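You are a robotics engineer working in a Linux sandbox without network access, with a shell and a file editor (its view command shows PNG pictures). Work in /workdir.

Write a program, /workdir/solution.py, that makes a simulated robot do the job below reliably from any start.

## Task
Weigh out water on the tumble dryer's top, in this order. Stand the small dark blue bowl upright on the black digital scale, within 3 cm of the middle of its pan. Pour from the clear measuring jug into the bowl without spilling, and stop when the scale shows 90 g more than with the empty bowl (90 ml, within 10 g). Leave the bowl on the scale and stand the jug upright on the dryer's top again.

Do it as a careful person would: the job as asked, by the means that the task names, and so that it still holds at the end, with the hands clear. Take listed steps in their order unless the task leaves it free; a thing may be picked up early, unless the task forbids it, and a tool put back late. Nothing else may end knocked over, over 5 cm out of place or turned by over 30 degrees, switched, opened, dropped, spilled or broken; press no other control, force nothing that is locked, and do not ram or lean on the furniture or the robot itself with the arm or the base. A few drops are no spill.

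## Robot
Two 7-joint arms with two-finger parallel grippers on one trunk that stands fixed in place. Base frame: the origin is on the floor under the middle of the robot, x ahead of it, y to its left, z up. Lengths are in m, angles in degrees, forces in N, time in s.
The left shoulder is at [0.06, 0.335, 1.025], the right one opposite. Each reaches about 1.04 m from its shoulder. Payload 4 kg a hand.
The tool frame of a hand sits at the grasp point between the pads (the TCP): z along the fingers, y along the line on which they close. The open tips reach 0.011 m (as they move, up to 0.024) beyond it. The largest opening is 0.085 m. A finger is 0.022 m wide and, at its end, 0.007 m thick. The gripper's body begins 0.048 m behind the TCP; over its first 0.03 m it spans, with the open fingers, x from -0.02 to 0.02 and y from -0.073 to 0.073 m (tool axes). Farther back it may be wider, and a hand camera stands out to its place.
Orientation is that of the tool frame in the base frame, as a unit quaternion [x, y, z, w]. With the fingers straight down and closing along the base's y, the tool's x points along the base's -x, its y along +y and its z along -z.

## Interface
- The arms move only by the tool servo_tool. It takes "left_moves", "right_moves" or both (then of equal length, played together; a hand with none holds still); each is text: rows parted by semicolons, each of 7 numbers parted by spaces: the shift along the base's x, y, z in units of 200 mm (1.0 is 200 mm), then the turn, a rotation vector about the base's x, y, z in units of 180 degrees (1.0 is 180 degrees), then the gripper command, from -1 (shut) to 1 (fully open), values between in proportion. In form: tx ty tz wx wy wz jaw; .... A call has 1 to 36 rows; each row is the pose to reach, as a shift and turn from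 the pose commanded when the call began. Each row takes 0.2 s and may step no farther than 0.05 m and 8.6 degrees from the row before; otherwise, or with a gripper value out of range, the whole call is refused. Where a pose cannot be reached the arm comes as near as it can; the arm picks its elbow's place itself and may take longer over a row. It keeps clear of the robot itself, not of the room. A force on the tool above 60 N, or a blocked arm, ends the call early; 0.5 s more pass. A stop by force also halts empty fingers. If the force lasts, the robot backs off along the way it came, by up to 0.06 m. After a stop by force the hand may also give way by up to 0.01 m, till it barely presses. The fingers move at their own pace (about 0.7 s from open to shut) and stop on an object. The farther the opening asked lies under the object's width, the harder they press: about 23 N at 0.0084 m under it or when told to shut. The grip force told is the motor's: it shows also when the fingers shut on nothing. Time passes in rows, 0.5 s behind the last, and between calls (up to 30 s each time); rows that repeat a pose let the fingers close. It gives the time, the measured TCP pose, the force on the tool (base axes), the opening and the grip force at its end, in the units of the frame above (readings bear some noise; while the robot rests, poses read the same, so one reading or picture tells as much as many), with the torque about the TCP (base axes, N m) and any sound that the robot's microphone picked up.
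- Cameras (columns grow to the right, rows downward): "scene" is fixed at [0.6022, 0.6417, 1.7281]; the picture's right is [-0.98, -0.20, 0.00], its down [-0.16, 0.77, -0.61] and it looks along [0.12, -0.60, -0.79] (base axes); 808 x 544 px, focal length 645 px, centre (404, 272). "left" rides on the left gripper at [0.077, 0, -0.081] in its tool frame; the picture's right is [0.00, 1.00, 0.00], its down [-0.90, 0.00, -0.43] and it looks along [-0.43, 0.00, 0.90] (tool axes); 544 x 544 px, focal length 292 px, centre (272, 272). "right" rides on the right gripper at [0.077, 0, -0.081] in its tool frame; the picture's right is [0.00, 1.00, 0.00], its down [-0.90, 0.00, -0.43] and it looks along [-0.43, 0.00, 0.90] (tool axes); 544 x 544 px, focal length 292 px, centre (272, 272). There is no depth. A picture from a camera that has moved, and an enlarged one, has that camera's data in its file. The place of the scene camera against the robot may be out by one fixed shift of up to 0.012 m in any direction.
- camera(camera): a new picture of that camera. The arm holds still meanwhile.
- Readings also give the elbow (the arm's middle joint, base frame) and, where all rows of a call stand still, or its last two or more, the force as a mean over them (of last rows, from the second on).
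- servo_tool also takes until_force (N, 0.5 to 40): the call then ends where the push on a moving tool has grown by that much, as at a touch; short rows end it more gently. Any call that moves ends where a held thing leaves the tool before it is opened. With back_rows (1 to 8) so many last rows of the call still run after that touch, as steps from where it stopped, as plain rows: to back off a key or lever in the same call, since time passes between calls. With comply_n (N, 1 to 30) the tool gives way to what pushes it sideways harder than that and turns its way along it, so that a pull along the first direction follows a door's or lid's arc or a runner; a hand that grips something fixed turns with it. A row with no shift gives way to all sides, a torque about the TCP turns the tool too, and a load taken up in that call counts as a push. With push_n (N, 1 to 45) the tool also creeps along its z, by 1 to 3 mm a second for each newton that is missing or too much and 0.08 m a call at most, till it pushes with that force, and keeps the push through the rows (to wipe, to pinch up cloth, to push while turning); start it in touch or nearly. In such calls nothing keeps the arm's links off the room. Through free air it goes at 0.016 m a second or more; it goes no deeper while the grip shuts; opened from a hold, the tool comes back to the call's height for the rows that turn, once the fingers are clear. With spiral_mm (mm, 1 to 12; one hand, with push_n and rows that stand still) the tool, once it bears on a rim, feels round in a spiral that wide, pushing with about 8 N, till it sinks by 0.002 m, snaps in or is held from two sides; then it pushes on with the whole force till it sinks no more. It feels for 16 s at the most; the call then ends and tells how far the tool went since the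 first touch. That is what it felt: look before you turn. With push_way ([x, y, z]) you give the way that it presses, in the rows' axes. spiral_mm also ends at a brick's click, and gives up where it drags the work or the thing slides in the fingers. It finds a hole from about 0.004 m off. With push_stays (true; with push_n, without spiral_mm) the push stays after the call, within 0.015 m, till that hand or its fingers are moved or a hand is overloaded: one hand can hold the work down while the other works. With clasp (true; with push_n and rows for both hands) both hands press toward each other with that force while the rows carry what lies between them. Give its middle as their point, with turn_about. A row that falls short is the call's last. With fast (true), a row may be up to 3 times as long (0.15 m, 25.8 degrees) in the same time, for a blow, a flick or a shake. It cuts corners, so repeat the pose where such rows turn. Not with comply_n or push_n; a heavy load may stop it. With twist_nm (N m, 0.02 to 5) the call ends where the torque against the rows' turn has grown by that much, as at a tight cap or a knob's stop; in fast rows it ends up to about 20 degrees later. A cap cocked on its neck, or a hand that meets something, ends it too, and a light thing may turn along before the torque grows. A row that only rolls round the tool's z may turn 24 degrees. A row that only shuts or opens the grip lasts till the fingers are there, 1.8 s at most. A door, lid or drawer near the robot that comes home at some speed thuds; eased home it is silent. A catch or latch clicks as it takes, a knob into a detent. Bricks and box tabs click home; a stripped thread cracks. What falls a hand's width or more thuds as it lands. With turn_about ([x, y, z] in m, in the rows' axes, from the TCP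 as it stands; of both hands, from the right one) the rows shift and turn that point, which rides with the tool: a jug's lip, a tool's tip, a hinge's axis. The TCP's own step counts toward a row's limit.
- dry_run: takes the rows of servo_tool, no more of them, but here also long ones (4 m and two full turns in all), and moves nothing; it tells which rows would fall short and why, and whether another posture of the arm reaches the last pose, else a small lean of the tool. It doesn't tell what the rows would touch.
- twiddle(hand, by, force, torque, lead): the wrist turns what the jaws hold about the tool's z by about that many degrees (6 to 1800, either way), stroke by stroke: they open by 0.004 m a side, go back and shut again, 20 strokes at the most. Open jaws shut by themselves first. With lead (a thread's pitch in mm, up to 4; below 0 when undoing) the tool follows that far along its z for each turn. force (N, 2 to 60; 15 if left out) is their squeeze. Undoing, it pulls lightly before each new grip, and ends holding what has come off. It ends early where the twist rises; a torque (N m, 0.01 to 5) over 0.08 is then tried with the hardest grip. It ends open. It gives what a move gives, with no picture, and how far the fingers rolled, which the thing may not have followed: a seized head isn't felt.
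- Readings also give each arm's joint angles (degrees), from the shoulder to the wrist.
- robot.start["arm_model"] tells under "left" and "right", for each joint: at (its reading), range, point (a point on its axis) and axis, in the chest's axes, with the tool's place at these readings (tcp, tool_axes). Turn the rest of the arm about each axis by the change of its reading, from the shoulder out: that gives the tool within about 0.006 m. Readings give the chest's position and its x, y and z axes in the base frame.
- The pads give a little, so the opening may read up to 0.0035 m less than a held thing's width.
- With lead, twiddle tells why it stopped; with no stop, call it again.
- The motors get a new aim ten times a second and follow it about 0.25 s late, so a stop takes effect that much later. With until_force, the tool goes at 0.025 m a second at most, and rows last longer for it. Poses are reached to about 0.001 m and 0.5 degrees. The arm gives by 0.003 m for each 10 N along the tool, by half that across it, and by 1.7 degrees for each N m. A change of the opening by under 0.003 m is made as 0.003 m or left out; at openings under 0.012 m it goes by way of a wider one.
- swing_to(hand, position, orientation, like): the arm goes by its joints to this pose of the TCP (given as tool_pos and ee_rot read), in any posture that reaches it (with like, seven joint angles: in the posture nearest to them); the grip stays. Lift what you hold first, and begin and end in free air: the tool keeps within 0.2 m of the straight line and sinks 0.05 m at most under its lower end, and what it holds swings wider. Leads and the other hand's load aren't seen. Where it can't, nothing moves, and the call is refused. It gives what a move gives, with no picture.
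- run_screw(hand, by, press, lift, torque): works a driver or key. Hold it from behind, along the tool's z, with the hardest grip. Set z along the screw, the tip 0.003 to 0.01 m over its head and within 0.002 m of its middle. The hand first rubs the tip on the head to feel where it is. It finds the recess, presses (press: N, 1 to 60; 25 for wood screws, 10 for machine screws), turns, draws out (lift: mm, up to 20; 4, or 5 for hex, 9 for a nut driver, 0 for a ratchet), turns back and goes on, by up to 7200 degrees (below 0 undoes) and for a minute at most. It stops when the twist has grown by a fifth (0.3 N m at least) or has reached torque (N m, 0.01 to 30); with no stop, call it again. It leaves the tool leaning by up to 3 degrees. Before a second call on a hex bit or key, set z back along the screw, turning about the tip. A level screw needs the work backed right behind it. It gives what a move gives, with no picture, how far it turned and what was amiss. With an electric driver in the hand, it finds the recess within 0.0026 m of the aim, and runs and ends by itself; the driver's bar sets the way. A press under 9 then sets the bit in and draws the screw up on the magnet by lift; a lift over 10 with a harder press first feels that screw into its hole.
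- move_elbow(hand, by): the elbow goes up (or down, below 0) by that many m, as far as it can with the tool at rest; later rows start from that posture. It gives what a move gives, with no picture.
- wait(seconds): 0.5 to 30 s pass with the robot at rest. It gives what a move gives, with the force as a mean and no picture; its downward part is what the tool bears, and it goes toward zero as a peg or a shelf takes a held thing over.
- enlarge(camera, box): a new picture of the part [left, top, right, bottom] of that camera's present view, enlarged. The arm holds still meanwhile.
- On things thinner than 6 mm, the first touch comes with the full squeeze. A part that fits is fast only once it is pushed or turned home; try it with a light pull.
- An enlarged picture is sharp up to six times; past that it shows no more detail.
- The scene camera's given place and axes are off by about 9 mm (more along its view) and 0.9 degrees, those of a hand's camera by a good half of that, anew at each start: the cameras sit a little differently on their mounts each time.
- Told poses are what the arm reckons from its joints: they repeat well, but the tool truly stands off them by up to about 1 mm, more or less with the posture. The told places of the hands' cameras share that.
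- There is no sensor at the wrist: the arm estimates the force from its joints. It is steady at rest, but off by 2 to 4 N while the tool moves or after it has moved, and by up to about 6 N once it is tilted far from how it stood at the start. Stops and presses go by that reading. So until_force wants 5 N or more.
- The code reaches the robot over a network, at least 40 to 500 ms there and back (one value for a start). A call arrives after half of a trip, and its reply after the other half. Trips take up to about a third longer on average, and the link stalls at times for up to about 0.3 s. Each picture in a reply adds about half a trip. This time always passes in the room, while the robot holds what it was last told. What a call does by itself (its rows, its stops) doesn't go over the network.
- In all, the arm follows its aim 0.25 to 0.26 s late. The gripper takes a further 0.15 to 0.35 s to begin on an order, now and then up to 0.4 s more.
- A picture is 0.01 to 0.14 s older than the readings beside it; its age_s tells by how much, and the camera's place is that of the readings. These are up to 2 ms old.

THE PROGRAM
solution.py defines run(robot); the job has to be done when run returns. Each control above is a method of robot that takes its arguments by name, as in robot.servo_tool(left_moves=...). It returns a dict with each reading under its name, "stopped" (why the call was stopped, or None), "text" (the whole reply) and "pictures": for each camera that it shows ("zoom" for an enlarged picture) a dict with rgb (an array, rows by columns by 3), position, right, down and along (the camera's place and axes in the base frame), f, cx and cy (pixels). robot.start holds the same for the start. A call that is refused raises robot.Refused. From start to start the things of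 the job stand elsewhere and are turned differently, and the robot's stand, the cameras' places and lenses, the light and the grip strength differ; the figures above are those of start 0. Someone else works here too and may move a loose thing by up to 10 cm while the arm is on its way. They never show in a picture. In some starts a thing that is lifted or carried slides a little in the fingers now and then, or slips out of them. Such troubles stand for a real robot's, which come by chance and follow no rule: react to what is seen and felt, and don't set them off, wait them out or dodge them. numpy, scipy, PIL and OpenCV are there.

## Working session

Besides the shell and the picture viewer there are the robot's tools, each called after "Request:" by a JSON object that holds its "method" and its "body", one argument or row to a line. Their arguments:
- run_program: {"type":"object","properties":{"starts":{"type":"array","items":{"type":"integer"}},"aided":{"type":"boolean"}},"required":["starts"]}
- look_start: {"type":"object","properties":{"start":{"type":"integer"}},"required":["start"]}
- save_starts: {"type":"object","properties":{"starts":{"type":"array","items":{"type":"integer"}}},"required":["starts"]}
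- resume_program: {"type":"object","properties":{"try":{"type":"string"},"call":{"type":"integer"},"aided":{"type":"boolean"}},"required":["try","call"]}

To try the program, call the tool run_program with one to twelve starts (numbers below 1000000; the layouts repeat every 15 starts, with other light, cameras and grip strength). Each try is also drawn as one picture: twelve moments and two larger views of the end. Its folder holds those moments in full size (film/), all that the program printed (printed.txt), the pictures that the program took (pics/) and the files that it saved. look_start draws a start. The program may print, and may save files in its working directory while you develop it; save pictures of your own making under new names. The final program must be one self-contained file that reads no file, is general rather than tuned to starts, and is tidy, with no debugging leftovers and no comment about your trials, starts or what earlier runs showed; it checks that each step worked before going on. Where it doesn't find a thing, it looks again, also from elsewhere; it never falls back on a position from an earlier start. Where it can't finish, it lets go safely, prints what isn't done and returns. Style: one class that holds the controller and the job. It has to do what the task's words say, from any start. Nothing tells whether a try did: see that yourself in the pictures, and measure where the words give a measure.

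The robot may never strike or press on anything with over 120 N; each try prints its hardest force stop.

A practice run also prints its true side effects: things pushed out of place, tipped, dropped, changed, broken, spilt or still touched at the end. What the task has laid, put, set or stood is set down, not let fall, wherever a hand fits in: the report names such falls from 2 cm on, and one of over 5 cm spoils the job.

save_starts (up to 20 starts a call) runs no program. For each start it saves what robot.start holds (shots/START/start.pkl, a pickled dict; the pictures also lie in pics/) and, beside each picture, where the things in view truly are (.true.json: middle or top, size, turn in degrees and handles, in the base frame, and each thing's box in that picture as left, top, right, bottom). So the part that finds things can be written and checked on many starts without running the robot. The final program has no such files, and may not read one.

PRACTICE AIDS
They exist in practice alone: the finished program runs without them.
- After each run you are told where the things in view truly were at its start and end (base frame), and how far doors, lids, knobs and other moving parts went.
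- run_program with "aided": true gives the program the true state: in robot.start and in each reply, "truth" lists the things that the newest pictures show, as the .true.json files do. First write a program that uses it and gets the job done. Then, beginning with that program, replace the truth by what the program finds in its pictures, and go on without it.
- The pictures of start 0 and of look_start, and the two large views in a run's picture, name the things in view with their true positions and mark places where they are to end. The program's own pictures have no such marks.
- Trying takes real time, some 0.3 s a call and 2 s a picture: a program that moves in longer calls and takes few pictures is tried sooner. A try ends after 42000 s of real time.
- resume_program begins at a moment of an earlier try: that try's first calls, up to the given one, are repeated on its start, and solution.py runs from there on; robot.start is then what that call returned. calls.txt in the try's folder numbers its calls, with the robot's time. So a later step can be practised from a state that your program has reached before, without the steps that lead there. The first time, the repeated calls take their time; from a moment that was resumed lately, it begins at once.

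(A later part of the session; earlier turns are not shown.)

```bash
            excess = np.interp(max(brought, 2), RUNS_OUT, EXCESS)
            room = TILT_VOLUME * np.tan(np.radians(tilt)) - excess + brought

    def stand_jug(self):
        """Right the jug, stand it where it was taken from and let go."""
        if self.tilt > 0 and self.holds('right', 0.0075, 0.02):
            self.tilt_to(0, 4.0)
        if self.holds('right', 0.0075, 0.02):
            self.move('right', self.holding(raised(self.jug, 0.015)), speed=0.05, spin=20)
            self.lower('right', self.handle_grip(self.jug))
        self.let_go_of_handle()
        self.tilt = 0.0

    # ------------------------------------------------------------ the job

    def weigh_out(self):
        for hand in SHOULDER:
            self.camera_offset[hand] = self.survey(hand, find_pads, 'the %s hand\'s fingers' % hand)
        for _ in range(5):
            self.centre_bowl()
            if self.tare is None:
                self.tare = self.grams
            if self.grams - self.tare >= TARGET - TOLERANCE + 2:
                return
            self.take_jug()
            try:
                if self.watch() and self.lift_jug():
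                    self.pour()
            finally:
                self.stand_jug()
            self.park('left')
            self.survey('right', self.see_jug, 'the jug, standing upright,')
            self.park('right')
        raise RuntimeError('the water could not be poured')

    def run(self):
        try:
            self.weigh_out()
            water = self.grams - self.tare
            if abs(water - TARGET) > TOLERANCE:
                raise RuntimeError('the bowl holds too much')
            print('Done: the bowl stands on the scale with %d g of water, and the jug stands on the dryer.' % water)
        except (RuntimeError, self.robot.Refused) as trouble:
            water = 0 if self.tare is None else self.grams - self.tare
            print('Not done: %s; %d g of %d g are weighed out.' % (trouble, water, TARGET))
            for hand in SHOULDER:
                if self.gap[hand] == 0:
                    self.lower(hand, raised(self.aim[hand], -0.04))
                    self.let_go_of_rim(hand)
                self.park(hand)


def run(robot):
    WaterWeigher(robot).run()
E
cat > hooks.py <<'E'


# ---- development hooks
import sys, pickle
class Spy:
    def __init__(s, robot):
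        s.r = robot; s.start = robot.start; s.Refused = robot.Refused; s.n = 0; s.known = {}; s.w = None; s.calls = 0
    def __getattr__(s, name):
        def call(**kw):
            f = sys._getframe(1); chain = []
            while f and len(chain) < 5:
                if f.f_code.co_name not in ('play', 'move', 'inner', 'run', 'weigh_out', '<genexpr>'): chain.append(f.f_code.co_name)
                f = f.f_back
            chain = [c for c in chain if hasattr(type(s.w), c)][:3]; s.calls += 1
            try: r = getattr(s.r, name)(**kw)
            except s.Refused as e: print('REFUSED', name, chain, e); raise
            for t in r.get('truth', []): s.known[t['name']] = t
            if name in ('servo_tool', 'swing_to'):
                h = kw.get('hand') or ('left' if 'left_moves' in kw else 'right')
                print('#%d t%.1f' % (s.calls, r['clock']), name[:5], h[0], '<'.join(chain), r[h + '_tool_pos'], 'F', r[h + '_wrist_force'], 'gap', r[h + '_finger_gap'], 'q', np.round(r[h + '_joint angles']).astype(int).tolist(), ('STOP ' + r['stopped'][:110]) if r['stopped'] else '')
                if 'short' in r['text'] or 'longer' in r['text']: print('   TEXT', r['text'][:300].replace('\n', ' '))
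            elif name == 'dry_run':
                if 'every row is in reach' not in r['text']: print('DRY', chain, r['text'][:260])
            elif name in ('camera', 'enlarge'):
                cam = kw['camera']; pic = r['pictures']['zoom' if name == 'enlarge' else cam]; s.n += 1
                tag = ([c for c in chain if c not in ('picture', 'enlarged')] or ['x'])[0] + ('Z' if name == 'enlarge' else '')
                pickle.dump(dict(pic=dict(pic, rgb=cv2.imencode('.png', pic['rgb'])[1]), cam=cam, tag=tag, truth=dict(s.known), tool=s.w.tool(cam) if cam != 'scene' else None, offset=s.w.camera_offset.get(cam),
                                 tools={h: s.w.tool(h) for h in SHOULDER}, tilt=s.w.tilt, sag=s.w.sag), open('d%03d_%s_%s.pkl' % (s.n, cam, tag), 'wb'))
            return r
        return call
    def true(s, name):
        t = s.known.get(name); return t and (t['centre'], t['yaw'], t['tilt'])
def logged(name):
    fn = globals()[name]
    def inner(*a, **k):
        r = fn(*a, **k); v = r
        if isinstance(r, tuple): v = (r[0][:3, 3].round(4).tolist(), round(azimuth(r[0][:3, 0]), 1), round(r[1], 4))
        elif isinstance(r, np.ndarray): v = (r[:3, 3] if r.ndim == 2 else r).round(4).tolist()
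        print('  pic%d' % SPY.n, name, v, SPY.true('lather bowl') if 'bowl' in name else SPY.true('water jug') if 'jug' in name else ''); return r
    globals()[name] = inner
for n in ('find_pads', 'find_bowl', 'find_jug', 'measure_jug', 'read_display'): logged(n)
class Dev(WaterWeigher):
    def play(s, hand, poses, **k):
        ok = super().play(hand, poses, **k)
        if not ok and not s.state['stopped']: print('   SHORT', [np.round(c, 4) for c in change(s.tool(hand), poses[-1])])
        return ok
    def jug_is_there(s):
        r = super().jug_is_there(); print('  there', r, SPY.true('water jug')); return r
    def tilt_through(s, tilts):
        r = super().tilt_through(tilts); print('  TILT max %.2f end %.2f rows %d sag %.2f' % (max(tilts), tilts[-1], len(tilts), s.sag), r); return r
    def watch(s):
        r = super().watch(); print('  WATCH', r, s.grams, 'tilt %.1f' % s.tilt, SPY.true('water jug')); return r
    def pour(s):
        if POUR: return super().pour()
        s.watch(); s.picture('right'); s.tilt_to(15, 3.0); s.watch(); s.picture('right'); s.tare -= 90
def run(robot):
    global SPY
    out = sys.stdout; sys.stdout = open('log.txt', 'w', buffering=1)
    SPY = Spy(robot); w = Dev(SPY); SPY.w = w; w.run(); sys.stdout = out
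E
cat > mk.sh <<'E'
#!/bin/bash
cd /workdir/dev; { cat final.py hooks.py; echo "POUR = $1"; } > ../solution.py; python -m py_compile ../solution.py && echo built
E
chmod +x mk.sh; ./mk.sh False
cat > tfin.py <<'E'
import final as F, numpy as np, time
from cal import files, ldc, ld, name, jugtruth
def P(d): return F.analysed(dict(d['pic'],position=np.asarray(d['pic']['position']),tool=d['tool']))
for f in files('right_over')[::5]:
    d=ld(f); t=time.process_time(); p=P(d); e=F.find_pads(p); d=ldc(f); p=P(d); D=F.find_display(p); S=D@F.pose([0.104,0,0])
    print(name(f),(e*1000).round(1),S[:3,3],F.azimuth(S[:3,0]).round(1),F.read_display(p,D),F.find_bowl(p,S),F.find_jug(p)-jugtruth(d)[0],round(time.process_time()-t,2))
for f in files('right_jug')[::3]:
    d=ldc(f); p=P(d); o,y=jugtruth(d); J,l=F.measure_jug(p,o+[0.004,-0.003,0]); print(name(f),((J[:3,3]-o)*1000).round(1),round(F.wrap(F.azimuth(J[:3,0])-y),1),round(l,4))
exec(open('a1lib.py').read()); w=W.__new__(W)
for a in ((30,20),(200,-50)): print(np.abs(w.pinch(np.zeros(3),a[0],0.041,0.043,14,a[1],0.022)-F.rim_pinch(a[0],a[1],0.041,0.043,14,0.022)).max())
print(np.abs(w.view(np.array([.5,.1,1.3]),[.6,.1,.85])-F.viewing([.5,.1,1.3],[.6,.1,.85])).max())
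E
python tfin.py
```

```text
built
10:003 [-0.8  1.3 -4.8] [0.8215 0.024  0.868 ] 0.0 0 [0.9901 0.2517 0.85  ] [0.0021 0.0018 0.    ] 1.15
5:013 [1.2 2.5 8.5] [ 0.719  -0.0275  0.868 ] 0.0 None [ 0.7225 -0.0279  0.868 ] [0.0025 0.0021 0.    ] 1.09
16:003 [ 4.2  5.4 -5.9] [0.772 0.02  0.868] 0.0 0 [0.6975 0.1821 0.85  ] [ 0.0054 -0.0004  0.    ] 1.12
18:013 [-2.3 -1.5  4.3] [ 0.766 -0.026  0.868] 0.0 0 [0.7697 0.1921 0.85  ] [-0.0012  0.007   0.    ] 1.09
23:003 [-0.6  2.2  7.6] [0.717  0.0705 0.868 ] 0.0 0 [0.8851 0.2001 0.85  ] [-0.001   0.0018  0.    ] 1.12
26:013 [ 4.4  6.  -9.2] [0.765 0.066 0.868] 0.0 140 [0.7621 0.0627 0.868 ] [-0.0031 -0.0021  0.    ] 1.12
10:015 [1.3 2.2 0. ] -1.0 0.082
5:015 [0.9 1.2 0. ] -1.0 0.0815
7:020 [-2.4 -0.1  0. ] 1.0 0.0795
16:017 [2.1 1.5 0. ] 2.0 0.0815
17:020 [-2.2 -0.5  0. ] 1.0 0.0805
18:020 [-1.5  3.5  0. ] 1.0 0.081
21:015 [ 0.  -1.9  0. ] 0.0 0.0805
24:017 [ 0.8 -0.1  0. ] -1.0 0.0815
26:015 [-1.7 -1.5  0. ] 1.0 0.0795
27:015 [-0.1 -0.8  0. ] 1.0 0.0815
28:015 [ 1.4 -2.1  0. ] -1.0 0.0815
1.1102230246251565e-16
2.220446049250313e-16
1.1102230246251565e-16
```

Request:
{"method": "run_program", "body": {
  "starts": [30,31,32,33,35,37,39,42],
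  "aided": true
}}

```text
start 30: the program ran to its end; ended at 148 s after 87 calls; force stops 0; side effects: none; picture: runs/015_start30/film.png
truly, at the start (base frame, m): lather bowl middle [0.884, 0.25, 0.871], turned -145.0 degrees; powder scale pan top [0.768, 0.07, 0.868], turned -90.0 degrees; water jug middle [0.741, -0.163, 0.922], turned 62.0 degrees; tumble dryer top top [0.882, 0.05, 0.85], turned -90.0 degrees; powder scale tare button middle [0.664, 0.015, 0.869], slid to -0.0 (shut 0.0, open 0.002); tumble dryer start button middle [0.591, -0.205, 0.76], slid to -0.0 (shut 0.0, open 0.002); tumble dryer power button middle [0.591, -0.1, 0.76], slid to -0.0 (shut 0.0, open 0.002); tumble dryer program dial middle [0.583, 0.055, 0.776], turned to 0.0 degrees (shut 0.0, open 315.0)
truly, at the end (base frame, m): lather bowl middle [0.779, 0.065, 0.889], turned -140.0 degrees; powder scale pan top [0.768, 0.07, 0.868], turned -90.0 degrees; water jug middle [0.756, -0.16, 0.922], turned -64.0 degrees; tumble dryer top top [0.882, 0.05, 0.85], turned -90.0 degrees; powder scale tare button middle [0.664, 0.015, 0.869], slid to -0.0 (shut 0.0, open 0.002); powder scale middle [0.75, 0.07, 0.859], turned -90.0 degrees; tumble dryer program dial middle [0.583, 0.055, 0.776], turned to 0.0 degrees (shut 0.0, open 315.0); vinegar bowl middle [0.74, -0.41, 0.876], turned -90.0 degrees; tumble dryer water tank middle [0.665, 0.238, 0.768], slid to 0.0 (shut 0.0, open 0.2)
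truly, parts that move: powder scale tare button slides from 0 (shut) to 2 (open) mm: -0 at the start, -0 to -0 on the way, -0 at the end; tumble dryer start button slides from 0 (shut) to 2 (open) mm: -0 at the start, -0 to -0 on the way, -0 at the end; tumble dryer power button slides from 0 (shut) to 2 (open) mm: -0 at the start, -0 to -0 on the way, -0 at the end; tumble dryer program dial turns from 0 (shut) to 315 (open) degrees: 0 at the start, 0 to 0 on the way, 0 at the end; tumble dryer water tank slides from 0 (shut) to 200 (open) mm: 0 at the start, 0 to 0 on the way, 0 at the end; kettle lid turns from 0 (shut) to 82 (open) degrees: -0 at the start, -0 to -0 on the way, -0 at the end; cold tap turns from 0 (shut) to 85 (open) degrees: 0 at the start, 0 to 0 on the way, 0 at the end; kettle switch turns from 0 (shut) to 14 (open) degrees: 0 at the start, 0 to 0 on the way, 0 at the end

start 31: the program ran to its end; ended at 122 s after 70 calls; force stops 0; side effects: none; picture: runs/015_start31/film.png
truly, at the start (base frame, m): lather bowl middle [0.695, 0.184, 0.871], turned -60.0 degrees; powder scale pan top [0.768, 0.02, 0.868], turned -90.0 degrees; water jug middle [0.686, -0.235, 0.922], turned -84.0 degrees; tumble dryer top top [0.882, 0.0, 0.85], turned -90.0 degrees; powder scale tare button middle [0.664, -0.035, 0.869], slid to -0.0 (shut 0.0, open 0.002); tumble dryer program dial middle [0.583, 0.005, 0.776], turned to 0.0 degrees (shut 0.0, open 315.0); tumble dryer water tank middle [0.665, 0.188, 0.768], slid to 0.0 (shut 0.0, open 0.2)
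truly, at the end (base frame, m): lather bowl middle [0.771, 0.019, 0.889], turned -58.0 degrees; powder scale pan top [0.768, 0.02, 0.868], turned -90.0 degrees; water jug middle [0.689, -0.233, 0.922], turned -81.0 degrees; tumble dryer top top [0.882, 0.0, 0.85], turned -90.0 degrees; powder scale tare button middle [0.664, -0.035, 0.869], slid to -0.0 (shut 0.0, open 0.002); powder scale middle [0.75, 0.02, 0.859], turned -90.0 degrees; tumble dryer water tank middle [0.665, 0.188, 0.768], slid to 0.0 (shut 0.0, open 0.2); tumble dryer program dial middle [0.583, 0.005, 0.776], turned to 0.0 degrees (shut 0.0, open 315.0)
truly, parts that move: powder scale tare button slides from 0 (shut) to 2 (open) mm: -0 at the start, -0 to -0 on the way, -0 at the end; tumble dryer program dial turns from 0 (shut) to 315 (open) degrees: 0 at the start, 0 to 0 on the way, 0 at the end; tumble dryer water tank slides from 0 (shut) to 200 (open) mm: 0 at the start, 0 to 0 on the way, 0 at the end; tumble dryer power button slides from 0 (shut) to 2 (open) mm: -0 at the start, -0 to -0 on the way, -0 at the end; tumble dryer start button slides from 0 (shut) to 2 (open) mm: -0 at the start, -0 to -0 on the way, -0 at the end; kettle switch turns from 0 (shut) to 14 (open) degrees: 0 at the start, 0 to 0 on the way, 0 at the end; kettle lid turns from 0 (shut) to 82 (open) degrees: -0 at the start, -0 to -0 on the way, -0 at the end; washing machine soap drawer slides from 0 (shut) to 200 (open) mm: 0 at the start, 0 to 0 on the way, 0 at the end

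start 32: the program ran to its end; ended at 183 s after 110 calls; force stops 0; side effects: none; picture: runs/015_start32/film.png
truly, at the start (base frame, m): lather bowl middle [0.674, 0.222, 0.871], turned 96.0 degrees; powder scale pan top [0.768, 0.07, 0.868], turned -90.0 degrees; water jug middle [0.711, -0.179, 0.922], turned 94.0 degrees; tumble dryer top top [0.882, 0.05, 0.85], turned -90.0 degrees
truly, at the end (base frame, m): lather bowl middle [0.767, 0.069, 0.889], turned 98.0 degrees; powder scale pan top [0.768, 0.07, 0.868], turned -90.0 degrees; water jug middle [0.746, -0.152, 0.922], turned -87.0 degrees; tumble dryer top top [0.882, 0.05, 0.85], turned -90.0 degrees; powder scale tare button middle [0.664, 0.015, 0.869], slid to -0.0 (shut 0.0, open 0.002); powder scale middle [0.75, 0.07, 0.859], turned -90.0 degrees; tumble dryer start button middle [0.591, -0.205, 0.76], slid to -0.0 (shut 0.0, open 0.002); tumble dryer program dial middle [0.583, 0.055, 0.776], turned to 0.0 degrees (shut 0.0, open 315.0); tumble dryer power button middle [0.591, -0.1, 0.76], slid to -0.0 (shut 0.0, open 0.002); vinegar bowl middle [0.74, -0.41, 0.876], turned -90.0 degrees; tumble dryer water tank middle [0.665, 0.238, 0.768], slid to 0.0 (shut 0.0, open 0.2)
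truly, parts that move: powder scale tare button slides from 0 (shut) to 2 (open) mm: -0 at the start, -0 to -0 on the way, -0 at the end; tumble dryer program dial turns from 0 (shut) to 315 (open) degrees: 0 at the start, 0 to 0 on the way, 0 at the end; tumble dryer water tank slides from 0 (shut) to 200 (open) mm: 0 at the start, 0 to 0 on the way, 0 at the end; tumble dryer start button slides from 0 (shut) to 2 (open) mm: -0 at the start, -0 to -0 on the way, -0 at the end; tumble dryer power button slides from 0 (shut) to 2 (open) mm: -0 at the start, -0 to -0 on the way, -0 at the end; kettle switch turns from 0 (shut) to 14 (open) degrees: 0 at the start, 0 to 0 on the way, 0 at the end; kettle lid turns from 0 (shut) to 82 (open) degrees: -0 at the start, -0 to -0 on the way, -0 at the end; washing machine soap drawer slides from 0 (shut) to 200 (open) mm: 0 at the start, 0 to 0 on the way, 0 at the end

start 33: the program ran to its end; ended at 143 s after 90 calls; force stops 0; side effects: none; picture: runs/015_start33/film.png
truly, at the start (base frame, m): lather bowl middle [0.859, 0.158, 0.871], turned 59.0 degrees; powder scale pan top [0.768, -0.03, 0.868], turned -90.0 degrees; water jug middle [0.766, -0.252, 0.922], turned -167.0 degrees; tumble dryer top top [0.882, -0.05, 0.85], turned -90.0 degrees; powder scale tare button middle [0.664, -0.085, 0.869], slid to -0.0 (shut 0.0, open 0.002); tumble dryer program dial middle [0.583, -0.045, 0.776], turned to 0.0 degrees (shut 0.0, open 315.0); tumble dryer power button middle [0.591, -0.2, 0.76], slid to -0.0 (shut 0.0, open 0.002); tumble dryer start button middle [0.591, -0.305, 0.76], slid to -0.0 (shut 0.0, open 0.002); powder scale middle [0.75, -0.03, 0.859], turned -90.0 degrees
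truly, at the end (base frame, m): lather bowl middle [0.772, -0.034, 0.889], turned 62.0 degrees; powder scale pan top [0.768, -0.03, 0.868], turned -90.0 degrees; water jug middle [0.753, -0.249, 0.922], turned -87.0 degrees; tumble dryer top top [0.882, -0.05, 0.85], turned -90.0 degrees; powder scale tare button middle [0.664, -0.085, 0.869], slid to -0.0 (shut 0.0, open 0.002); powder scale middle [0.75, -0.03, 0.859], turned -90.0 degrees; tumble dryer program dial middle [0.583, -0.045, 0.776], turned to 0.0 degrees (shut 0.0, open 315.0); tumble dryer water tank middle [0.665, 0.138, 0.768], slid to 0.0 (shut 0.0, open 0.2)
truly, parts that move: powder scale tare button slides from 0 (shut) to 2 (open) mm: -0 at the start, -0 to -0 on the way, -0 at the end; tumble dryer program dial turns from 0 (shut) to 315 (open) degrees: 0 at the start, 0 to 0 on the way, 0 at the end; tumble dryer power button slides from 0 (shut) to 2 (open) mm: -0 at the start, -0 to -0 on the way, -0 at the end; tumble dryer start button slides from 0 (shut) to 2 (open) mm: -0 at the start, -0 to -0 on the way, -0 at the end; tumble dryer water tank slides from 0 (shut) to 200 (open) mm: 0 at the start, 0 to 0 on the way, 0 at the end; kettle lid turns from 0 (shut) to 82 (open) degrees: -0 at the start, -0 to -0 on the way, -0 at the end; cold tap turns from 0 (shut) to 85 (open) degrees: 0 at the start, 0 to 0 on the way, 0 at the end; kettle switch turns from 0 (shut) to 14 (open) degrees: 0 at the start, 0 to 0 on the way, 0 at the end

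start 35: the program ran to its end; ended at 153 s after 87 calls; force stops 0; side effects: none; picture: runs/015_start35/film.png
truly, at the start (base frame, m): lather bowl middle [0.595, 0.187, 0.871], turned 29.0 degrees; powder scale pan top [0.718, -0.03, 0.868], turned -90.0 degrees; water jug middle [0.654, -0.209, 0.922], turned -176.0 degrees; tumble dryer top top [0.832, -0.05, 0.85], turned -90.0 degrees; powder scale tare button middle [0.614, -0.085, 0.869], slid to -0.0 (shut 0.0, open 0.002); tumble dryer program dial middle [0.533, -0.045, 0.776], turned to 0.0 degrees (shut 0.0, open 315.0); tumble dryer power button middle [0.541, -0.2, 0.76], slid to -0.0 (shut 0.0, open 0.002); powder scale middle [0.7, -0.03, 0.859], turned -90.0 degrees; tumble dryer start button middle [0.541, -0.305, 0.76], slid to -0.0 (shut 0.0, open 0.002)
truly, at the end (base frame, m): lather bowl middle [0.721, -0.037, 0.889], turned 33.0 degrees; powder scale pan top [0.718, -0.03, 0.868], turned -90.0 degrees; water jug middle [0.704, -0.252, 0.922], turned -88.0 degrees; tumble dryer top top [0.832, -0.05, 0.85], turned -90.0 degrees; powder scale tare button middle [0.614, -0.085, 0.869], slid to -0.0 (shut 0.0, open 0.002); powder scale middle [0.7, -0.03, 0.859], turned -90.0 degrees; tumble dryer water tank middle [0.615, 0.138, 0.768], slid to 0.0 (shut 0.0, open 0.2); kettle lid middle [0.951, -0.176, 1.065], turned to -0.0 degrees (shut 0.0, open 82.0); tumble dryer program dial middle [0.533, -0.045, 0.776], turned to 0.0 degrees (shut 0.0, open 315.0); kettle switch middle [0.853, -0.228, 0.888], turned to 0.0 degrees (shut 0.0, open 14.0)
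truly, parts that move: powder scale tare button slides from 0 (shut) to 2 (open) mm: -0 at the start, -0 to -0 on the way, -0 at the end; tumble dryer program dial turns from 0 (shut) to 315 (open) degrees: 0 at the start, 0 to 0 on the way, 0 at the end; tumble dryer power button slides from 0 (shut) to 2 (open) mm: -0 at the start, -0 to -0 on the way, -0 at the end; tumble dryer start button slides from 0 (shut) to 2 (open) mm: -0 at the start, -0 to -0 on the way, -0 at the end; tumble dryer water tank slides from 0 (shut) to 200 (open) mm: 0 at the start, 0 to 0 on the way, 0 at the end; kettle lid turns from 0 (shut) to 82 (open) degrees: -0 at the start, -0 to -0 on the way, -0 at the end; kettle switch turns from 0 (shut) to 14 (open) degrees: 0 at the start, 0 to 0 on the way, 0 at the end; washing machine soap drawer slides from 0 (shut) to 200 (open) mm: 0 at the start, 0 to 0 on the way, 0 at the end

start 37: the program ran to its end; ended at 175 s after 87 calls; force stops 0; side effects: none; picture: runs/015_start37/film.png
truly, at the start (base frame, m): lather bowl middle [0.813, 0.2, 0.871], turned 153.0 degrees; powder scale pan top [0.718, 0.02, 0.868], turned -90.0 degrees; water jug middle [0.664, -0.235, 0.922], turned -16.0 degrees; tumble dryer top top [0.832, 0.0, 0.85], turned -90.0 degrees; powder scale tare button middle [0.614, -0.035, 0.869], slid to -0.0 (shut 0.0, open 0.002); tumble dryer power button middle [0.541, -0.15, 0.76], slid to -0.0 (shut 0.0, open 0.002); tumble dryer start button middle [0.541, -0.255, 0.76], slid to -0.0 (shut 0.0, open 0.002); tumble dryer program dial middle [0.533, 0.005, 0.776], turned to 0.0 degrees (shut 0.0, open 315.0); powder scale middle [0.7, 0.02, 0.859], turned -90.0 degrees
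truly, at the end (base frame, m): lather bowl middle [0.72, 0.018, 0.889], turned 157.0 degrees; powder scale pan top [0.718, 0.02, 0.868], turned -90.0 degrees; water jug middle [0.7, -0.2, 0.922], turned -89.0 degrees; tumble dryer top top [0.832, 0.0, 0.85], turned -90.0 degrees; powder scale tare button middle [0.614, -0.035, 0.869], slid to -0.0 (shut 0.0, open 0.002); powder scale middle [0.7, 0.02, 0.859], turned -90.0 degrees; tumble dryer water tank middle [0.615, 0.188, 0.768], slid to 0.0 (shut 0.0, open 0.2); tumble dryer power button middle [0.541, -0.15, 0.76], slid to -0.0 (shut 0.0, open 0.002); kettle switch middle [0.853, -0.177, 0.888], turned to 0.0 degrees (shut 0.0, open 14.0); kettle lid middle [0.951, -0.125, 1.065], turned to -0.0 degrees (shut 0.0, open 82.0); vinegar bowl middle [0.69, -0.46, 0.876], turned -90.0 degrees; tumble dryer program dial middle [0.533, 0.005, 0.776], turned to 0.0 degrees (shut 0.0, open 315.0)
truly, parts that move: powder scale tare button slides from 0 (shut) to 2 (open) mm: -0 at the start, -0 to -0 on the way, -0 at the end; tumble dryer power button slides from 0 (shut) to 2 (open) mm: -0 at the start, -0 to -0 on the way, -0 at the end; tumble dryer start button slides from 0 (shut) to 2 (open) mm: -0 at the start, -0 to -0 on the way, -0 at the end; tumble dryer program dial turns from 0 (shut) to 315 (open) degrees: 0 at the start, 0 to 0 on the way, 0 at the end; tumble dryer water tank slides from 0 (shut) to 200 (open) mm: 0 at the start, 0 to 0 on the way, 0 at the end; kettle switch turns from 0 (shut) to 14 (open) degrees: 0 at the start, 0 to 0 on the way, 0 at the end; kettle lid turns from 0 (shut) to 82 (open) degrees: -0 at the start, -0 to -0 on the way, -0 at the end; cold tap turns from 0 (shut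) to 85 (open) degrees: 0 at the start, 0 to 0 on the way, 0 at the end

start 39: the program ran to its end; ended at 190 s after 104 calls; force stops 0; side effects: none; picture: runs/015_start39/film.png
truly, at the start (base frame, m): lather bowl middle [0.798, 0.288, 0.871], turned 146.0 degrees; powder scale pan top [0.768, 0.07, 0.868], turned -90.0 degrees; water jug middle [0.774, -0.133, 0.922], turned 101.0 degrees; tumble dryer top top [0.882, 0.05, 0.85], turned -90.0 degrees; powder scale tare button middle [0.664, 0.015, 0.869], slid to -0.0 (shut 0.0, open 0.002)
truly, at the end (base frame, m): lather bowl middle [0.767, 0.07, 0.889], turned 149.0 degrees; powder scale pan top [0.768, 0.07, 0.868], turned -90.0 degrees; water jug middle [0.751, -0.146, 0.922], turned -87.0 degrees; tumble dryer top top [0.882, 0.05, 0.85], turned -90.0 degrees; powder scale tare button middle [0.664, 0.015, 0.869], slid to -0.0 (shut 0.0, open 0.002); powder scale middle [0.75, 0.07, 0.859], turned -90.0 degrees; tumble dryer program dial middle [0.583, 0.055, 0.776], turned to 0.0 degrees (shut 0.0, open 315.0); tumble dryer water tank middle [0.665, 0.238, 0.768], slid to 0.0 (shut 0.0, open 0.2); vinegar bowl middle [0.74, -0.41, 0.876], turned -90.0 degrees
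truly, parts that move: powder scale tare button slides from 0 (shut) to 2 (open) mm: -0 at the start, -0 to -0 on the way, -0 at the end; tumble dryer program dial turns from 0 (shut) to 315 (open) degrees: 0 at the start, 0 to 0 on the way, 0 at the end; tumble dryer water tank slides from 0 (shut) to 200 (open) mm: 0 at the start, 0 to 0 on the way, 0 at the end; tumble dryer start button slides from 0 (shut) to 2 (open) mm: -0 at the start, -0 to -0 on the way, -0 at the end; tumble dryer power button slides from 0 (shut) to 2 (open) mm: -0 at the start, -0 to -0 on the way, -0 at the end; kettle switch turns from 0 (shut) to 14 (open) degrees: 0 at the start, 0 to 0 on the way, 0 at the end; kettle lid turns from 0 (shut) to 82 (open) degrees: -0 at the start, -0 to -0 on the way, -0 at the end; washing machine soap drawer slides from 0 (shut) to 200 (open) mm: 0 at the start, 0 to 0 on the way, 0 at the end

start 42: the program ran to its end; ended at 201 s after 104 calls; force stops 0; side effects: none; picture: runs/015_start42/film.png
truly, at the start (base frame, m): lather bowl middle [0.938, 0.156, 0.871], turned 145.0 degrees; powder scale pan top [0.768, 0.02, 0.868], turned -90.0 degrees; water jug middle [0.762, -0.222, 0.922], turned 82.0 degrees; tumble dryer top top [0.882, 0.0, 0.85], turned -90.0 degrees
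truly, at the end (base frame, m): lather bowl middle [0.77, 0.017, 0.889], turned 145.0 degrees; powder scale pan top [0.768, 0.02, 0.868], turned -90.0 degrees; water jug middle [0.757, -0.199, 0.922], turned -74.0 degrees; tumble dryer top top [0.882, 0.0, 0.85], turned -90.0 degrees; powder scale tare button middle [0.664, -0.035, 0.869], slid to -0.0 (shut 0.0, open 0.002); powder scale middle [0.75, 0.02, 0.859], turned -90.0 degrees; tumble dryer power button middle [0.591, -0.15, 0.76], slid to -0.0 (shut 0.0, open 0.002); tumble dryer start button middle [0.591, -0.255, 0.76], slid to -0.0 (shut 0.0, open 0.002); tumble dryer water tank middle [0.665, 0.188, 0.768], slid to 0.0 (shut 0.0, open 0.2); tumble dryer program dial middle [0.583, 0.005, 0.776], turned to 0.0 degrees (shut 0.0, open 315.0)
truly, parts that move: powder scale tare button slides from 0 (shut) to 2 (open) mm: -0 at the start, -0 to -0 on the way, -0 at the end; tumble dryer water tank slides from 0 (shut) to 200 (open) mm: 0 at the start, 0 to 0 on the way, 0 at the end; tumble dryer program dial turns from 0 (shut) to 315 (open) degrees: 0 at the start, 0 to 0 on the way, 0 at the end; tumble dryer power button slides from 0 (shut) to 2 (open) mm: -0 at the start, -0 to -0 on the way, -0 at the end; tumble dryer start button slides from 0 (shut) to 2 (open) mm: -0 at the start, -0 to -0 on the way, -0 at the end; kettle lid turns from 0 (shut) to 82 (open) degrees: -0 at the start, -0 to -0 on the way, -0 at the end; kettle switch turns from 0 (shut) to 14 (open) degrees: 0 at the start, 0 to 0 on the way, 0 at the end; cold tap turns from 0 (shut) to 85 (open) degrees: 0 at the start, 0 to 0 on the way, 0 at the end
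```

```bash
cd /workdir/runs; cut -c1-200 015_start31/log.txt; grep -c "" 015*/log.txt; grep -H "REFUSED\|DRY\|SHORT\|TEXT\|None (\|there False\|Not done\|Done" 015*/log.txt | cut -c1-260
```

```text
#1 t10.3 swing l swing<park<survey [0.5444, 0.1845, 1.1789] F [0.4, 1.5, -0.1] gap 0.085 q [9, 0, -16, 96, 20, 47, -35] 
  pic1 find_pads [0.0026, 0.0006, 0.0022] 
#3 t20.9 swing r swing<park<survey [0.5453, -0.185, 1.1785] F [0.3, -0.9, -0.9] gap 0.085 q [30, 0, 5, 96, 20, 47, -35] 
  pic2 find_pads [-0.0018, 0.0064, 0.006] 
  pic4 read_display 0 
  pic5 read_display 0 
  pic5 find_bowl [0.6931, 0.1815, 0.85] ([0.695, 0.184, 0.871], -60.0, 0)
#9 t26.4 servo l hover_over_bowl<carry_bowl<centre_bowl [0.6755, 0.2185, 0.9537] F [0.8, 0.5, 0.4] gap 0.0363 q [2, 32, -12, 86, 8, 38, -38] 
  pic6 find_bowl [0.6946, 0.1834, 0.85] ([0.695, 0.184, 0.871], -60.0, 0)
#11 t30.2 servo l pinch<carry_bowl<centre_bowl [0.6767, 0.221, 0.8937] F [-0.9, 1.1, 0.4] gap 0.0363 q [3, 37, -10, 91, 10, 29, -39] 
#12 t32.4 servo l set_gap<pinch<carry_bowl [0.6767, 0.2209, 0.8935] F [0.2, 1.1, 0.3] gap 0.0066 q [3, 37, -10, 90, 10, 29, -39] 
#13 t34.0 servo l carry_bowl<centre_bowl [0.6765, 0.2212, 0.9277] F [-0.2, 1.0, -2.4] gap 0.0066 q [2, 34, -11, 88, 8, 34, -38] 
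  pic8 read_display 0 
  pic9 read_display 0 
#17 t38.1 servo l carry_bowl<centre_bowl [0.7515, 0.0597, 0.9272] F [0.2, 1.3, -1.5] gap 0.0066 q [20, 49, -6, 58, 12, 49, -52] 
#18 t40.3 servo l lower<carry_bowl<centre_bowl [0.7514, 0.0598, 0.9106] F [0.2, 0.3, 1.8] gap 0.0066 q [20, 50, -6, 60, 12, 46, -52] 
#19 t42.3 servo l set_gap<let_go_of_rim<carry_bowl [0.7515, 0.06, 0.909] F [0.1, 0.6, -0.2] gap 0.03 q [20, 50, -6, 60, 12, 47, -52] 
#20 t44.1 servo l let_go_of_rim<carry_bowl<centre_bowl [0.7512, 0.0598, 0.9793] F [0.6, 1.2, -0.6] gap 0.03 q [20, 47, -7, 52, 11, 57, -50] 
#21 t45.7 servo l park<survey<centre_bowl [0.7514, 0.0599, 1.0894] F [0.6, 1.3, -0.7] gap 0.03 q [21, 47, -7, 32, 9, 78, -47] 
#22 t48.1 servo l set_gap<park<survey [0.7514, 0.06, 1.0895] F [0.8, 1.2, -0.4] gap 0.085 q [21, 47, -7, 32, 9, 77, -47] 
#23 t51.9 swing l swing<park<survey [0.5446, 0.1847, 1.1786] F [0.5, 0.3, 0.8] gap 0.085 q [14, 0, -11, 95, 20, 48, -35] 
  pic11 read_display 140 
  pic12 read_display 140 
  pic12 find_bowl [0.7681, 0.0171, 0.868] ([0.771, 0.019, 0.889], -58.0, 0)
  pic13 find_jug [0.682, -0.218, 0.85] ([0.686, -0.235, 0.922], -84.0, 0)
#28 t56.3 servo r see_jug<survey<take_jug [0.5856, -0.2245, 1.1399] F [0.3, 0.8, -0.4] gap 0.085 q [24, 7, 9, 92, 8, 47, -18] 
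  pic14 find_jug [0.684, -0.22, 0.85] ([0.686, -0.235, 0.922], -84.0, 0)
  pic15 measure_jug ([0.6842, -0.2191, 0.85], np.float64(-83.0), np.float64(0.081)) ([0.686, -0.235, 0.922], -84.0, 0)
#31 t59.6 swing r swing<park<grip_handle [0.5443, -0.1842, 1.1783] F [1.6, -0.9, -0.9] gap 0.085 q [31, 0, 5, 96, 20, 47, -35] 
#32 t64.4 swing r swing<grip_handle<take_jug [0.6217, -0.3231, 1.1198] F [0.8, -1.3, -1.5] gap 0.085 q [-56, 10, -58, 115, -11, 2, 21] 
#33 t66.2 servo r grip_handle<take_jug [0.6214, -0.3226, 0.9905] F [-0.1, 0.3, -1.7] gap 0.0265 q [-38, 26, -44, 128, -12, -26, 28] 
  there True ([0.686, -0.235, 0.922], -84.0, 0)
#35 t70.7 servo r grip_handle<take_jug [0.6887, -0.3151, 0.9489] F [-0.7, -1.7, 0.1] gap 0.0261 q [-29, 36, -36, 119, -14, -29, 32] 
#36 t72.9 servo r set_gap<grip_handle<take_jug [0.6889, -0.3136, 0.948] F [-0.9, 1.8, 0.4] gap 0.0101 q [-30, 37, -37, 119, -13, -28, 32] 
#37 t75.1 servo l watch<watch [0.6343, 0.1454, 1.0244] F [0.1, 0.8, 0.0] gap 0.085 q [-33, 31, -52, 108, -38, 8, 18] 
  pic18 read_display 140 
  pic19 read_display 140 
  pic19 find_bowl [0.7701, 0.0175, 0.868] ([0.771, 0.019, 0.889], -58.0, 0)
  WATCH True 140 tilt 0.0 ([0.69, -0.232, 0.923], -81.0, 0)
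#41 t78.7 servo r lift_jug [0.6886, -0.3147, 0.9688] F [-0.4, 0.2, -8.1] gap 0.0101 q [-29, 34, -36, 118, -15, -25, 32] 
#43 t82.6 servo r lift_jug [0.7635, -0.2351, 0.9606] F [-0.3, 0.1, -8.2] gap 0.0101 q [-2, 38, -20, 104, -41, -25, 39] 
  pic21 read_display 140 
  pic22 read_display 140 
  pic22 find_bowl [0.7701, 0.0177, 0.868] ([0.771, 0.019, 0.889], -58.0, 0)
  WATCH True 140 tilt 0.0 ([0.774, -0.154, 0.935], -88.0, 0)
#48 t86.9 servo r tilt_through<tilt_through<tilt_to [0.7636, -0.2049, 0.9948] F [-0.2, -0.2, -8.5] gap 0.0101 q [18, 35, -2, 99, -69, -26, 67] 
  TILT max 15.00 end 15.00 rows 6 sag 2.80 True
  pic25 read_display 140 
  pic26 read_display 140 
  pic26 find_bowl [0.7701, 0.0176, 0.868] ([0.771, 0.019, 0.889], -58.0, 0)
  WATCH True 140 tilt 15.0 ([0.774, -0.133, 0.949], -88.0, 15)
#53 t90.6 servo r tilt_through<tilt_through<tilt_to [0.7631, -0.2353, 0.961] F [-0.9, -0.8, -7.9] gap 0.0101 q [-2, 38, -19, 104, -40, -25, 38] 
  TILT max 11.25 end 0.00 rows 4 sag 2.80 True
#54 t93.6 servo r stand_jug [0.6881, -0.3141, 0.9633] F [0.5, -1.8, -7.6] gap 0.0105 q [-30, 35, -37, 118, -10, -25, 27] 
#55 t95.6 servo r lower<stand_jug [0.6893, -0.3152, 0.9485] F [-0.2, -3.1, 1.1] gap 0.0101 q [-29, 37, -36, 119, -10, -28, 28] 
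#56 t98.5 servo r set_gap<let_go_of_handle<stand_jug [0.6885, -0.315, 0.948] F [0.2, -1.5, -0.3] gap 0.0257 q [-29, 37, -36, 119, -10, -28, 27] 
   SHORT [array([ 0.0005,  0.0008, -0.0028]), array([-0.0416,  0.0003,  0.003 ])]
#57 t100.7 servo r let_go_of_handle<stand_jug [0.6213, -0.3235, 0.9867] F [-0.2, -0.7, -0.4] gap 0.0257 q [-35, 25, -40, 129, -8, -27, 24] 
   SHORT [array([-0.0002, -0.0013,  0.0033]), array([ 0.0413, -0.0003,  0.    ])]
#58 t102.1 servo l park [0.6326, 0.1448, 1.0898] F [0.2, 1.7, -0.4] gap 0.085 q [-30, 22, -45, 102, -37, 21, 10] 
#59 t105.9 swing l swing<park [0.5442, 0.1849, 1.1784] F [0.5, 1.4, -0.1] gap 0.085 q [0, 1, -25, 96, 21, 47, -36] 
#60 t107.7 servo r park<survey [0.6215, -0.3237, 1.0911] F [0.5, -0.1, -0.5] gap 0.0257 q [-49, 12, -51, 119, -5, -4, 16] 
#61 t110.3 servo r set_gap<park<survey [0.6213, -0.3236, 1.0906] F [0.5, 0.1, -0.6] gap 0.085 q [-49, 12, -51, 119, -5, -4, 16] 
#62 t114.3 swing r swing<park<survey [0.5446, -0.1845, 1.1789] F [-0.4, 0.4, -0.6] gap 0.085 q [5, 1, -20, 95, 20, 47, -35] 
  pic28 find_jug [0.69, -0.218, 0.85] ([0.689, -0.233, 0.922], -81.0, 0)
#64 t116.8 servo r see_jug<survey [0.5939, -0.2244, 1.14] F [1.0, -0.7, 0.1] gap 0.085 q [1, 9, -17, 90, 14, 48, -24] 
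  pic29 find_jug [0.688, -0.216, 0.85] ([0.689, -0.233, 0.922], -81.0, 0)
  pic30 measure_jug ([0.687, -0.2174, 0.85], np.float64(-80.0), np.float64(0.081)) ([0.689, -0.233, 0.922], -81.0, 0)
#67 t120.1 swing r swing<park [0.5446, -0.1846, 1.1787] F [0.6, -0.4, -0.8] gap 0.085 q [6, 0, -19, 96, 20, 47, -35] 
  pic32 read_display 140 
  pic33 read_display 140 
  pic33 find_bowl [0.7701, 0.0157, 0.868] ([0.771, 0.019, 0.889], -58.0, 0)
Done: the bowl stands on the scale with 90 g of water, and the jug stands on the dryer.
015_start30/log.txt:87
015_start31/log.txt:73
015_start32/log.txt:107
015_start33/log.txt:89
015_start35/log.txt:89
015_start37/log.txt:87
015_start39/log.txt:103
015_start42/log.txt:105
015_start30/log.txt:Done: the bowl stands on the scale with 90 g of water, and the jug stands on the dryer.
015_start31/log.txt:   SHORT [array([ 0.0005,  0.0008, -0.0028]), array([-0.0416,  0.0003,  0.003 ])]
015_start31/log.txt:   SHORT [array([-0.0002, -0.0013,  0.0033]), array([ 0.0413, -0.0003,  0.    ])]
015_start31/log.txt:Done: the bowl stands on the scale with 90 g of water, and the jug stands on the dryer.
015_start32/log.txt:Done: the bowl stands on the scale with 90 g of water, and the jug stands on the dryer.
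015_start33/log.txt:Done: the bowl stands on the scale with 90 g of water, and the jug stands on the dryer.
015_start35/log.txt:   SHORT [array([-0.0007,  0.0013, -0.0041]), array([-0.03  ,  0.0049,  0.0023])]
015_start35/log.txt:   SHORT [array([ 0.0007, -0.0012,  0.0039]), array([ 0.0279, -0.004 , -0.0006])]
015_start35/log.txt:Done: the bowl stands on the scale with 90 g of water, and the jug stands on the dryer.
015_start37/log.txt:Done: the bowl stands on the scale with 90 g of water, and the jug stands on the dryer.
015_start39/log.txt:Done: the bowl stands on the scale with 90 g of water, and the jug stands on the dryer.
015_start42/log.txt:   SHORT [array([ 0.0006,  0.    , -0.0043]), array([ 0.001 , -0.0003, -0.0041])]
015_start42/log.txt:   SHORT [array([-0.0005, -0.0004,  0.0045]), array([-0.0014,  0.003 ,  0.0041])]
015_start42/log.txt:Done: the bowl stands on the scale with 90 g of water, and the jug stands on the dryer.
```

```bash
cd /workdir/runs; grep -H "WATCH\|TILT\|grip_handle\|lift_jug" 015_start{30,35,37,42}/log.txt | cut -c10-200 | grep -v "park"
```

```text
30/log.txt:#49 t93.3 swing r swing<grip_handle<take_jug [0.7277, -0.269, 1.1201] F [2.2, 2.5, -1.8] gap 0.085 q [-44, 32, -57, 93, 3, 14, 28] 
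30/log.txt:#50 t95.1 servo r grip_handle<take_jug [0.7277, -0.2689, 0.9903] F [1.6, 2.6, -2.9] gap 0.0261 q [-40, 43, -51, 104, 7, -5, 32] 
30/log.txt:#52 t99.3 servo r grip_handle<take_jug [0.7887, -0.2404, 0.9474] F [0.9, 0.0, -0.4] gap 0.0261 q [-29, 50, -43, 94, 7, -6, 32] 
30/log.txt:#53 t101.4 servo r set_gap<grip_handle<take_jug [0.7881, -0.2382, 0.9488] F [-0.1, 4.0, 0.1] gap 0.0101 q [-29, 50, -44, 94, 6, -6, 31] 
30/log.txt:  WATCH True 140 tilt 0.0 ([0.759, -0.162, 0.923], -64.0, 0)
30/log.txt:#58 t106.6 servo r lift_jug [0.7889, -0.2389, 0.9682] F [0.8, 1.4, -7.9] gap 0.0101 q [-28, 48, -43, 94, 6, -4, 31] 
30/log.txt:#60 t109.5 servo r lift_jug [0.7709, -0.1846, 0.96] F [0.2, 2.1, -10.0] gap 0.0101 q [19, 38, 3, 100, -39, -19, 25] 
30/log.txt:  WATCH True 140 tilt 0.0 ([0.776, -0.104, 0.932], -88.0, 1)
30/log.txt:  TILT max 15.00 end 15.00 rows 6 sag 2.80 True
30/log.txt:  WATCH True 140 tilt 15.0 ([0.776, -0.082, 0.946], -88.0, 15)
30/log.txt:  TILT max 11.25 end 0.00 rows 4 sag 2.80 True
35/log.txt:#49 t97.2 swing r swing<grip_handle<take_jug [0.6301, -0.3375, 1.1199] F [-0.7, 0.8, 0.7] gap 0.0853 q [-37, 8, -37, 114, 6, 2, -1] 
35/log.txt:#50 t99.0 servo r grip_handle<take_jug [0.6299, -0.3367, 0.991] F [-0.4, 1.4, 1.3] gap 0.0255 q [-14, 20, -14, 128, 1, -26, 5] 
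35/log.txt:#52 t103.5 servo r grip_handle<take_jug [0.697, -0.3354, 0.9478] F [-1.5, 0.2, 1.2] gap 0.0255 q [-10, 32, -11, 119, -1, -28, 8] 
35/log.txt:#53 t105.5 servo r set_gap<grip_handle<take_jug [0.6973, -0.3333, 0.9484] F [-2.0, 2.3, 1.4] gap 0.0099 q [-12, 32, -12, 118, 0, -28, 6] 
35/log.txt:  WATCH True 140 tilt 0.0 ([0.703, -0.252, 0.923], -87.0, 0)
35/log.txt:#58 t111.3 servo r lift_jug [0.6978, -0.3352, 0.9681] F [-0.6, 0.1, -6.2] gap 0.0099 q [-10, 29, -11, 118, -1, -24, 8] 
35/log.txt:#60 t113.8 servo r lift_jug [0.7152, -0.2824, 0.9611] F [-0.6, 0.7, -7.8] gap 0.0099 q [1, 31, -6, 114, -13, -24, 9] 
35/log.txt:  WATCH True 140 tilt 0.0 ([0.724, -0.201, 0.936], -89.0, 0)
35/log.txt:  TILT max 15.00 end 15.00 rows 6 sag 2.50 True
35/log.txt:  WATCH True 140 tilt 15.0 ([0.724, -0.179, 0.949], -89.0, 15)
35/log.txt:  TILT max 11.25 end 0.00 rows 4 sag 2.50 True
37/log.txt:#49 t106.7 swing r swing<grip_handle<take_jug [0.6219, -0.2793, 1.1196] F [2.6, 1.3, -2.3] gap 0.0851 q [-52, 34, -94, 114, -81, -53, 90] 
37/log.txt:#50 t108.8 servo r grip_handle<take_jug [0.6218, -0.2789, 0.9903] F [1.5, -0.7, -1.6] gap 0.0255 q [-39, 47, -78, 128, -54, -63, 67] 
37/log.txt:#52 t113.8 servo r grip_handle<take_jug [0.6894, -0.2823, 0.9476] F [2.2, -0.6, -0.9] gap 0.0253 q [-34, 56, -70, 118, -47, -61, 70] 
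37/log.txt:#53 t116.2 servo r set_gap<grip_handle<take_jug [0.6903, -0.2808, 0.9482] F [3.9, 3.3, 0.1] gap 0.0103 q [-35, 56, -71, 118, -47, -60, 70] 
37/log.txt:  WATCH True 140 tilt 0.0 ([0.704, -0.202, 0.923], -91.0, 0)
37/log.txt:#58 t123.5 servo r lift_jug [0.6905, -0.282, 0.9681] F [1.7, -0.5, -7.4] gap 0.0108 q [-35, 53, -72, 117, -51, -59, 73] 
37/log.txt:#60 t126.5 servo r lift_jug [0.7136, -0.232, 0.9604] F [1.4, 1.2, -9.3] gap 0.0115 q [-30, 57, -72, 112, -50, -58, 72] 
37/log.txt:  WATCH True 140 tilt 0.0 ([0.723, -0.153, 0.931], -87.0, 2)
37/log.txt:  TILT max 15.00 end 15.00 rows 6 sag 3.86 True
37/log.txt:  WATCH True 140 tilt 15.0 ([0.723, -0.132, 0.945], -88.0, 18)
37/log.txt:  TILT max 11.25 end 0.00 rows 4 sag 3.86 True
42/log.txt:#66 t141.4 swing r swing<grip_handle<take_jug [0.7016, -0.3002, 1.1199] F [-2.1, 0.9, -2.4] gap 0.0852 q [-42, 22, -49, 101, 4, 7, 15] 
42/log.txt:#67 t143.5 servo r grip_handle<take_jug [0.7016, -0.2999, 0.9908] F [-0.6, 0.7, -1.6] gap 0.0264 q [-32, 33, -37, 113, 6, -15, 18] 
42/log.txt:#69 t148.2 servo r grip_handle<take_jug [0.7669, -0.2832, 0.9482] F [-2.9, -1.1, -0.9] gap 0.026 q [-23, 42, -31, 103, 3, -16, 22] 
42/log.txt:#70 t150.6 servo r set_gap<grip_handle<take_jug [0.7667, -0.2822, 0.948] F [-3.0, 3.1, -1.1] gap 0.01 q [-24, 43, -32, 103, 3, -16, 22] 
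42/log.txt:  WATCH True 140 tilt 0.0 ([0.756, -0.201, 0.923], -73.0, 0)
42/log.txt:#75 t157.1 servo r lift_jug [0.7665, -0.2832, 0.968] F [-1.2, 0.9, -9.6] gap 0.01 q [-22, 40, -30, 102, 1, -14, 22] 
42/log.txt:#77 t160.0 servo r lift_jug [0.7633, -0.2329, 0.9607] F [-1.1, 1.2, -7.6] gap 0.01 q [8, 36, -5, 104, -30, -20, 22] 
42/log.txt:  WATCH True 140 tilt 0.0 ([0.773, -0.149, 0.933], -88.0, 1)
42/log.txt:  TILT max 15.00 end 15.00 rows 6 sag 2.65 True
42/log.txt:  WATCH True 140 tilt 15.0 ([0.772, -0.129, 0.946], -87.0, 15)
42/log.txt:  TILT max 11.25 end 0.00 rows 4 sag 2.65 True
```

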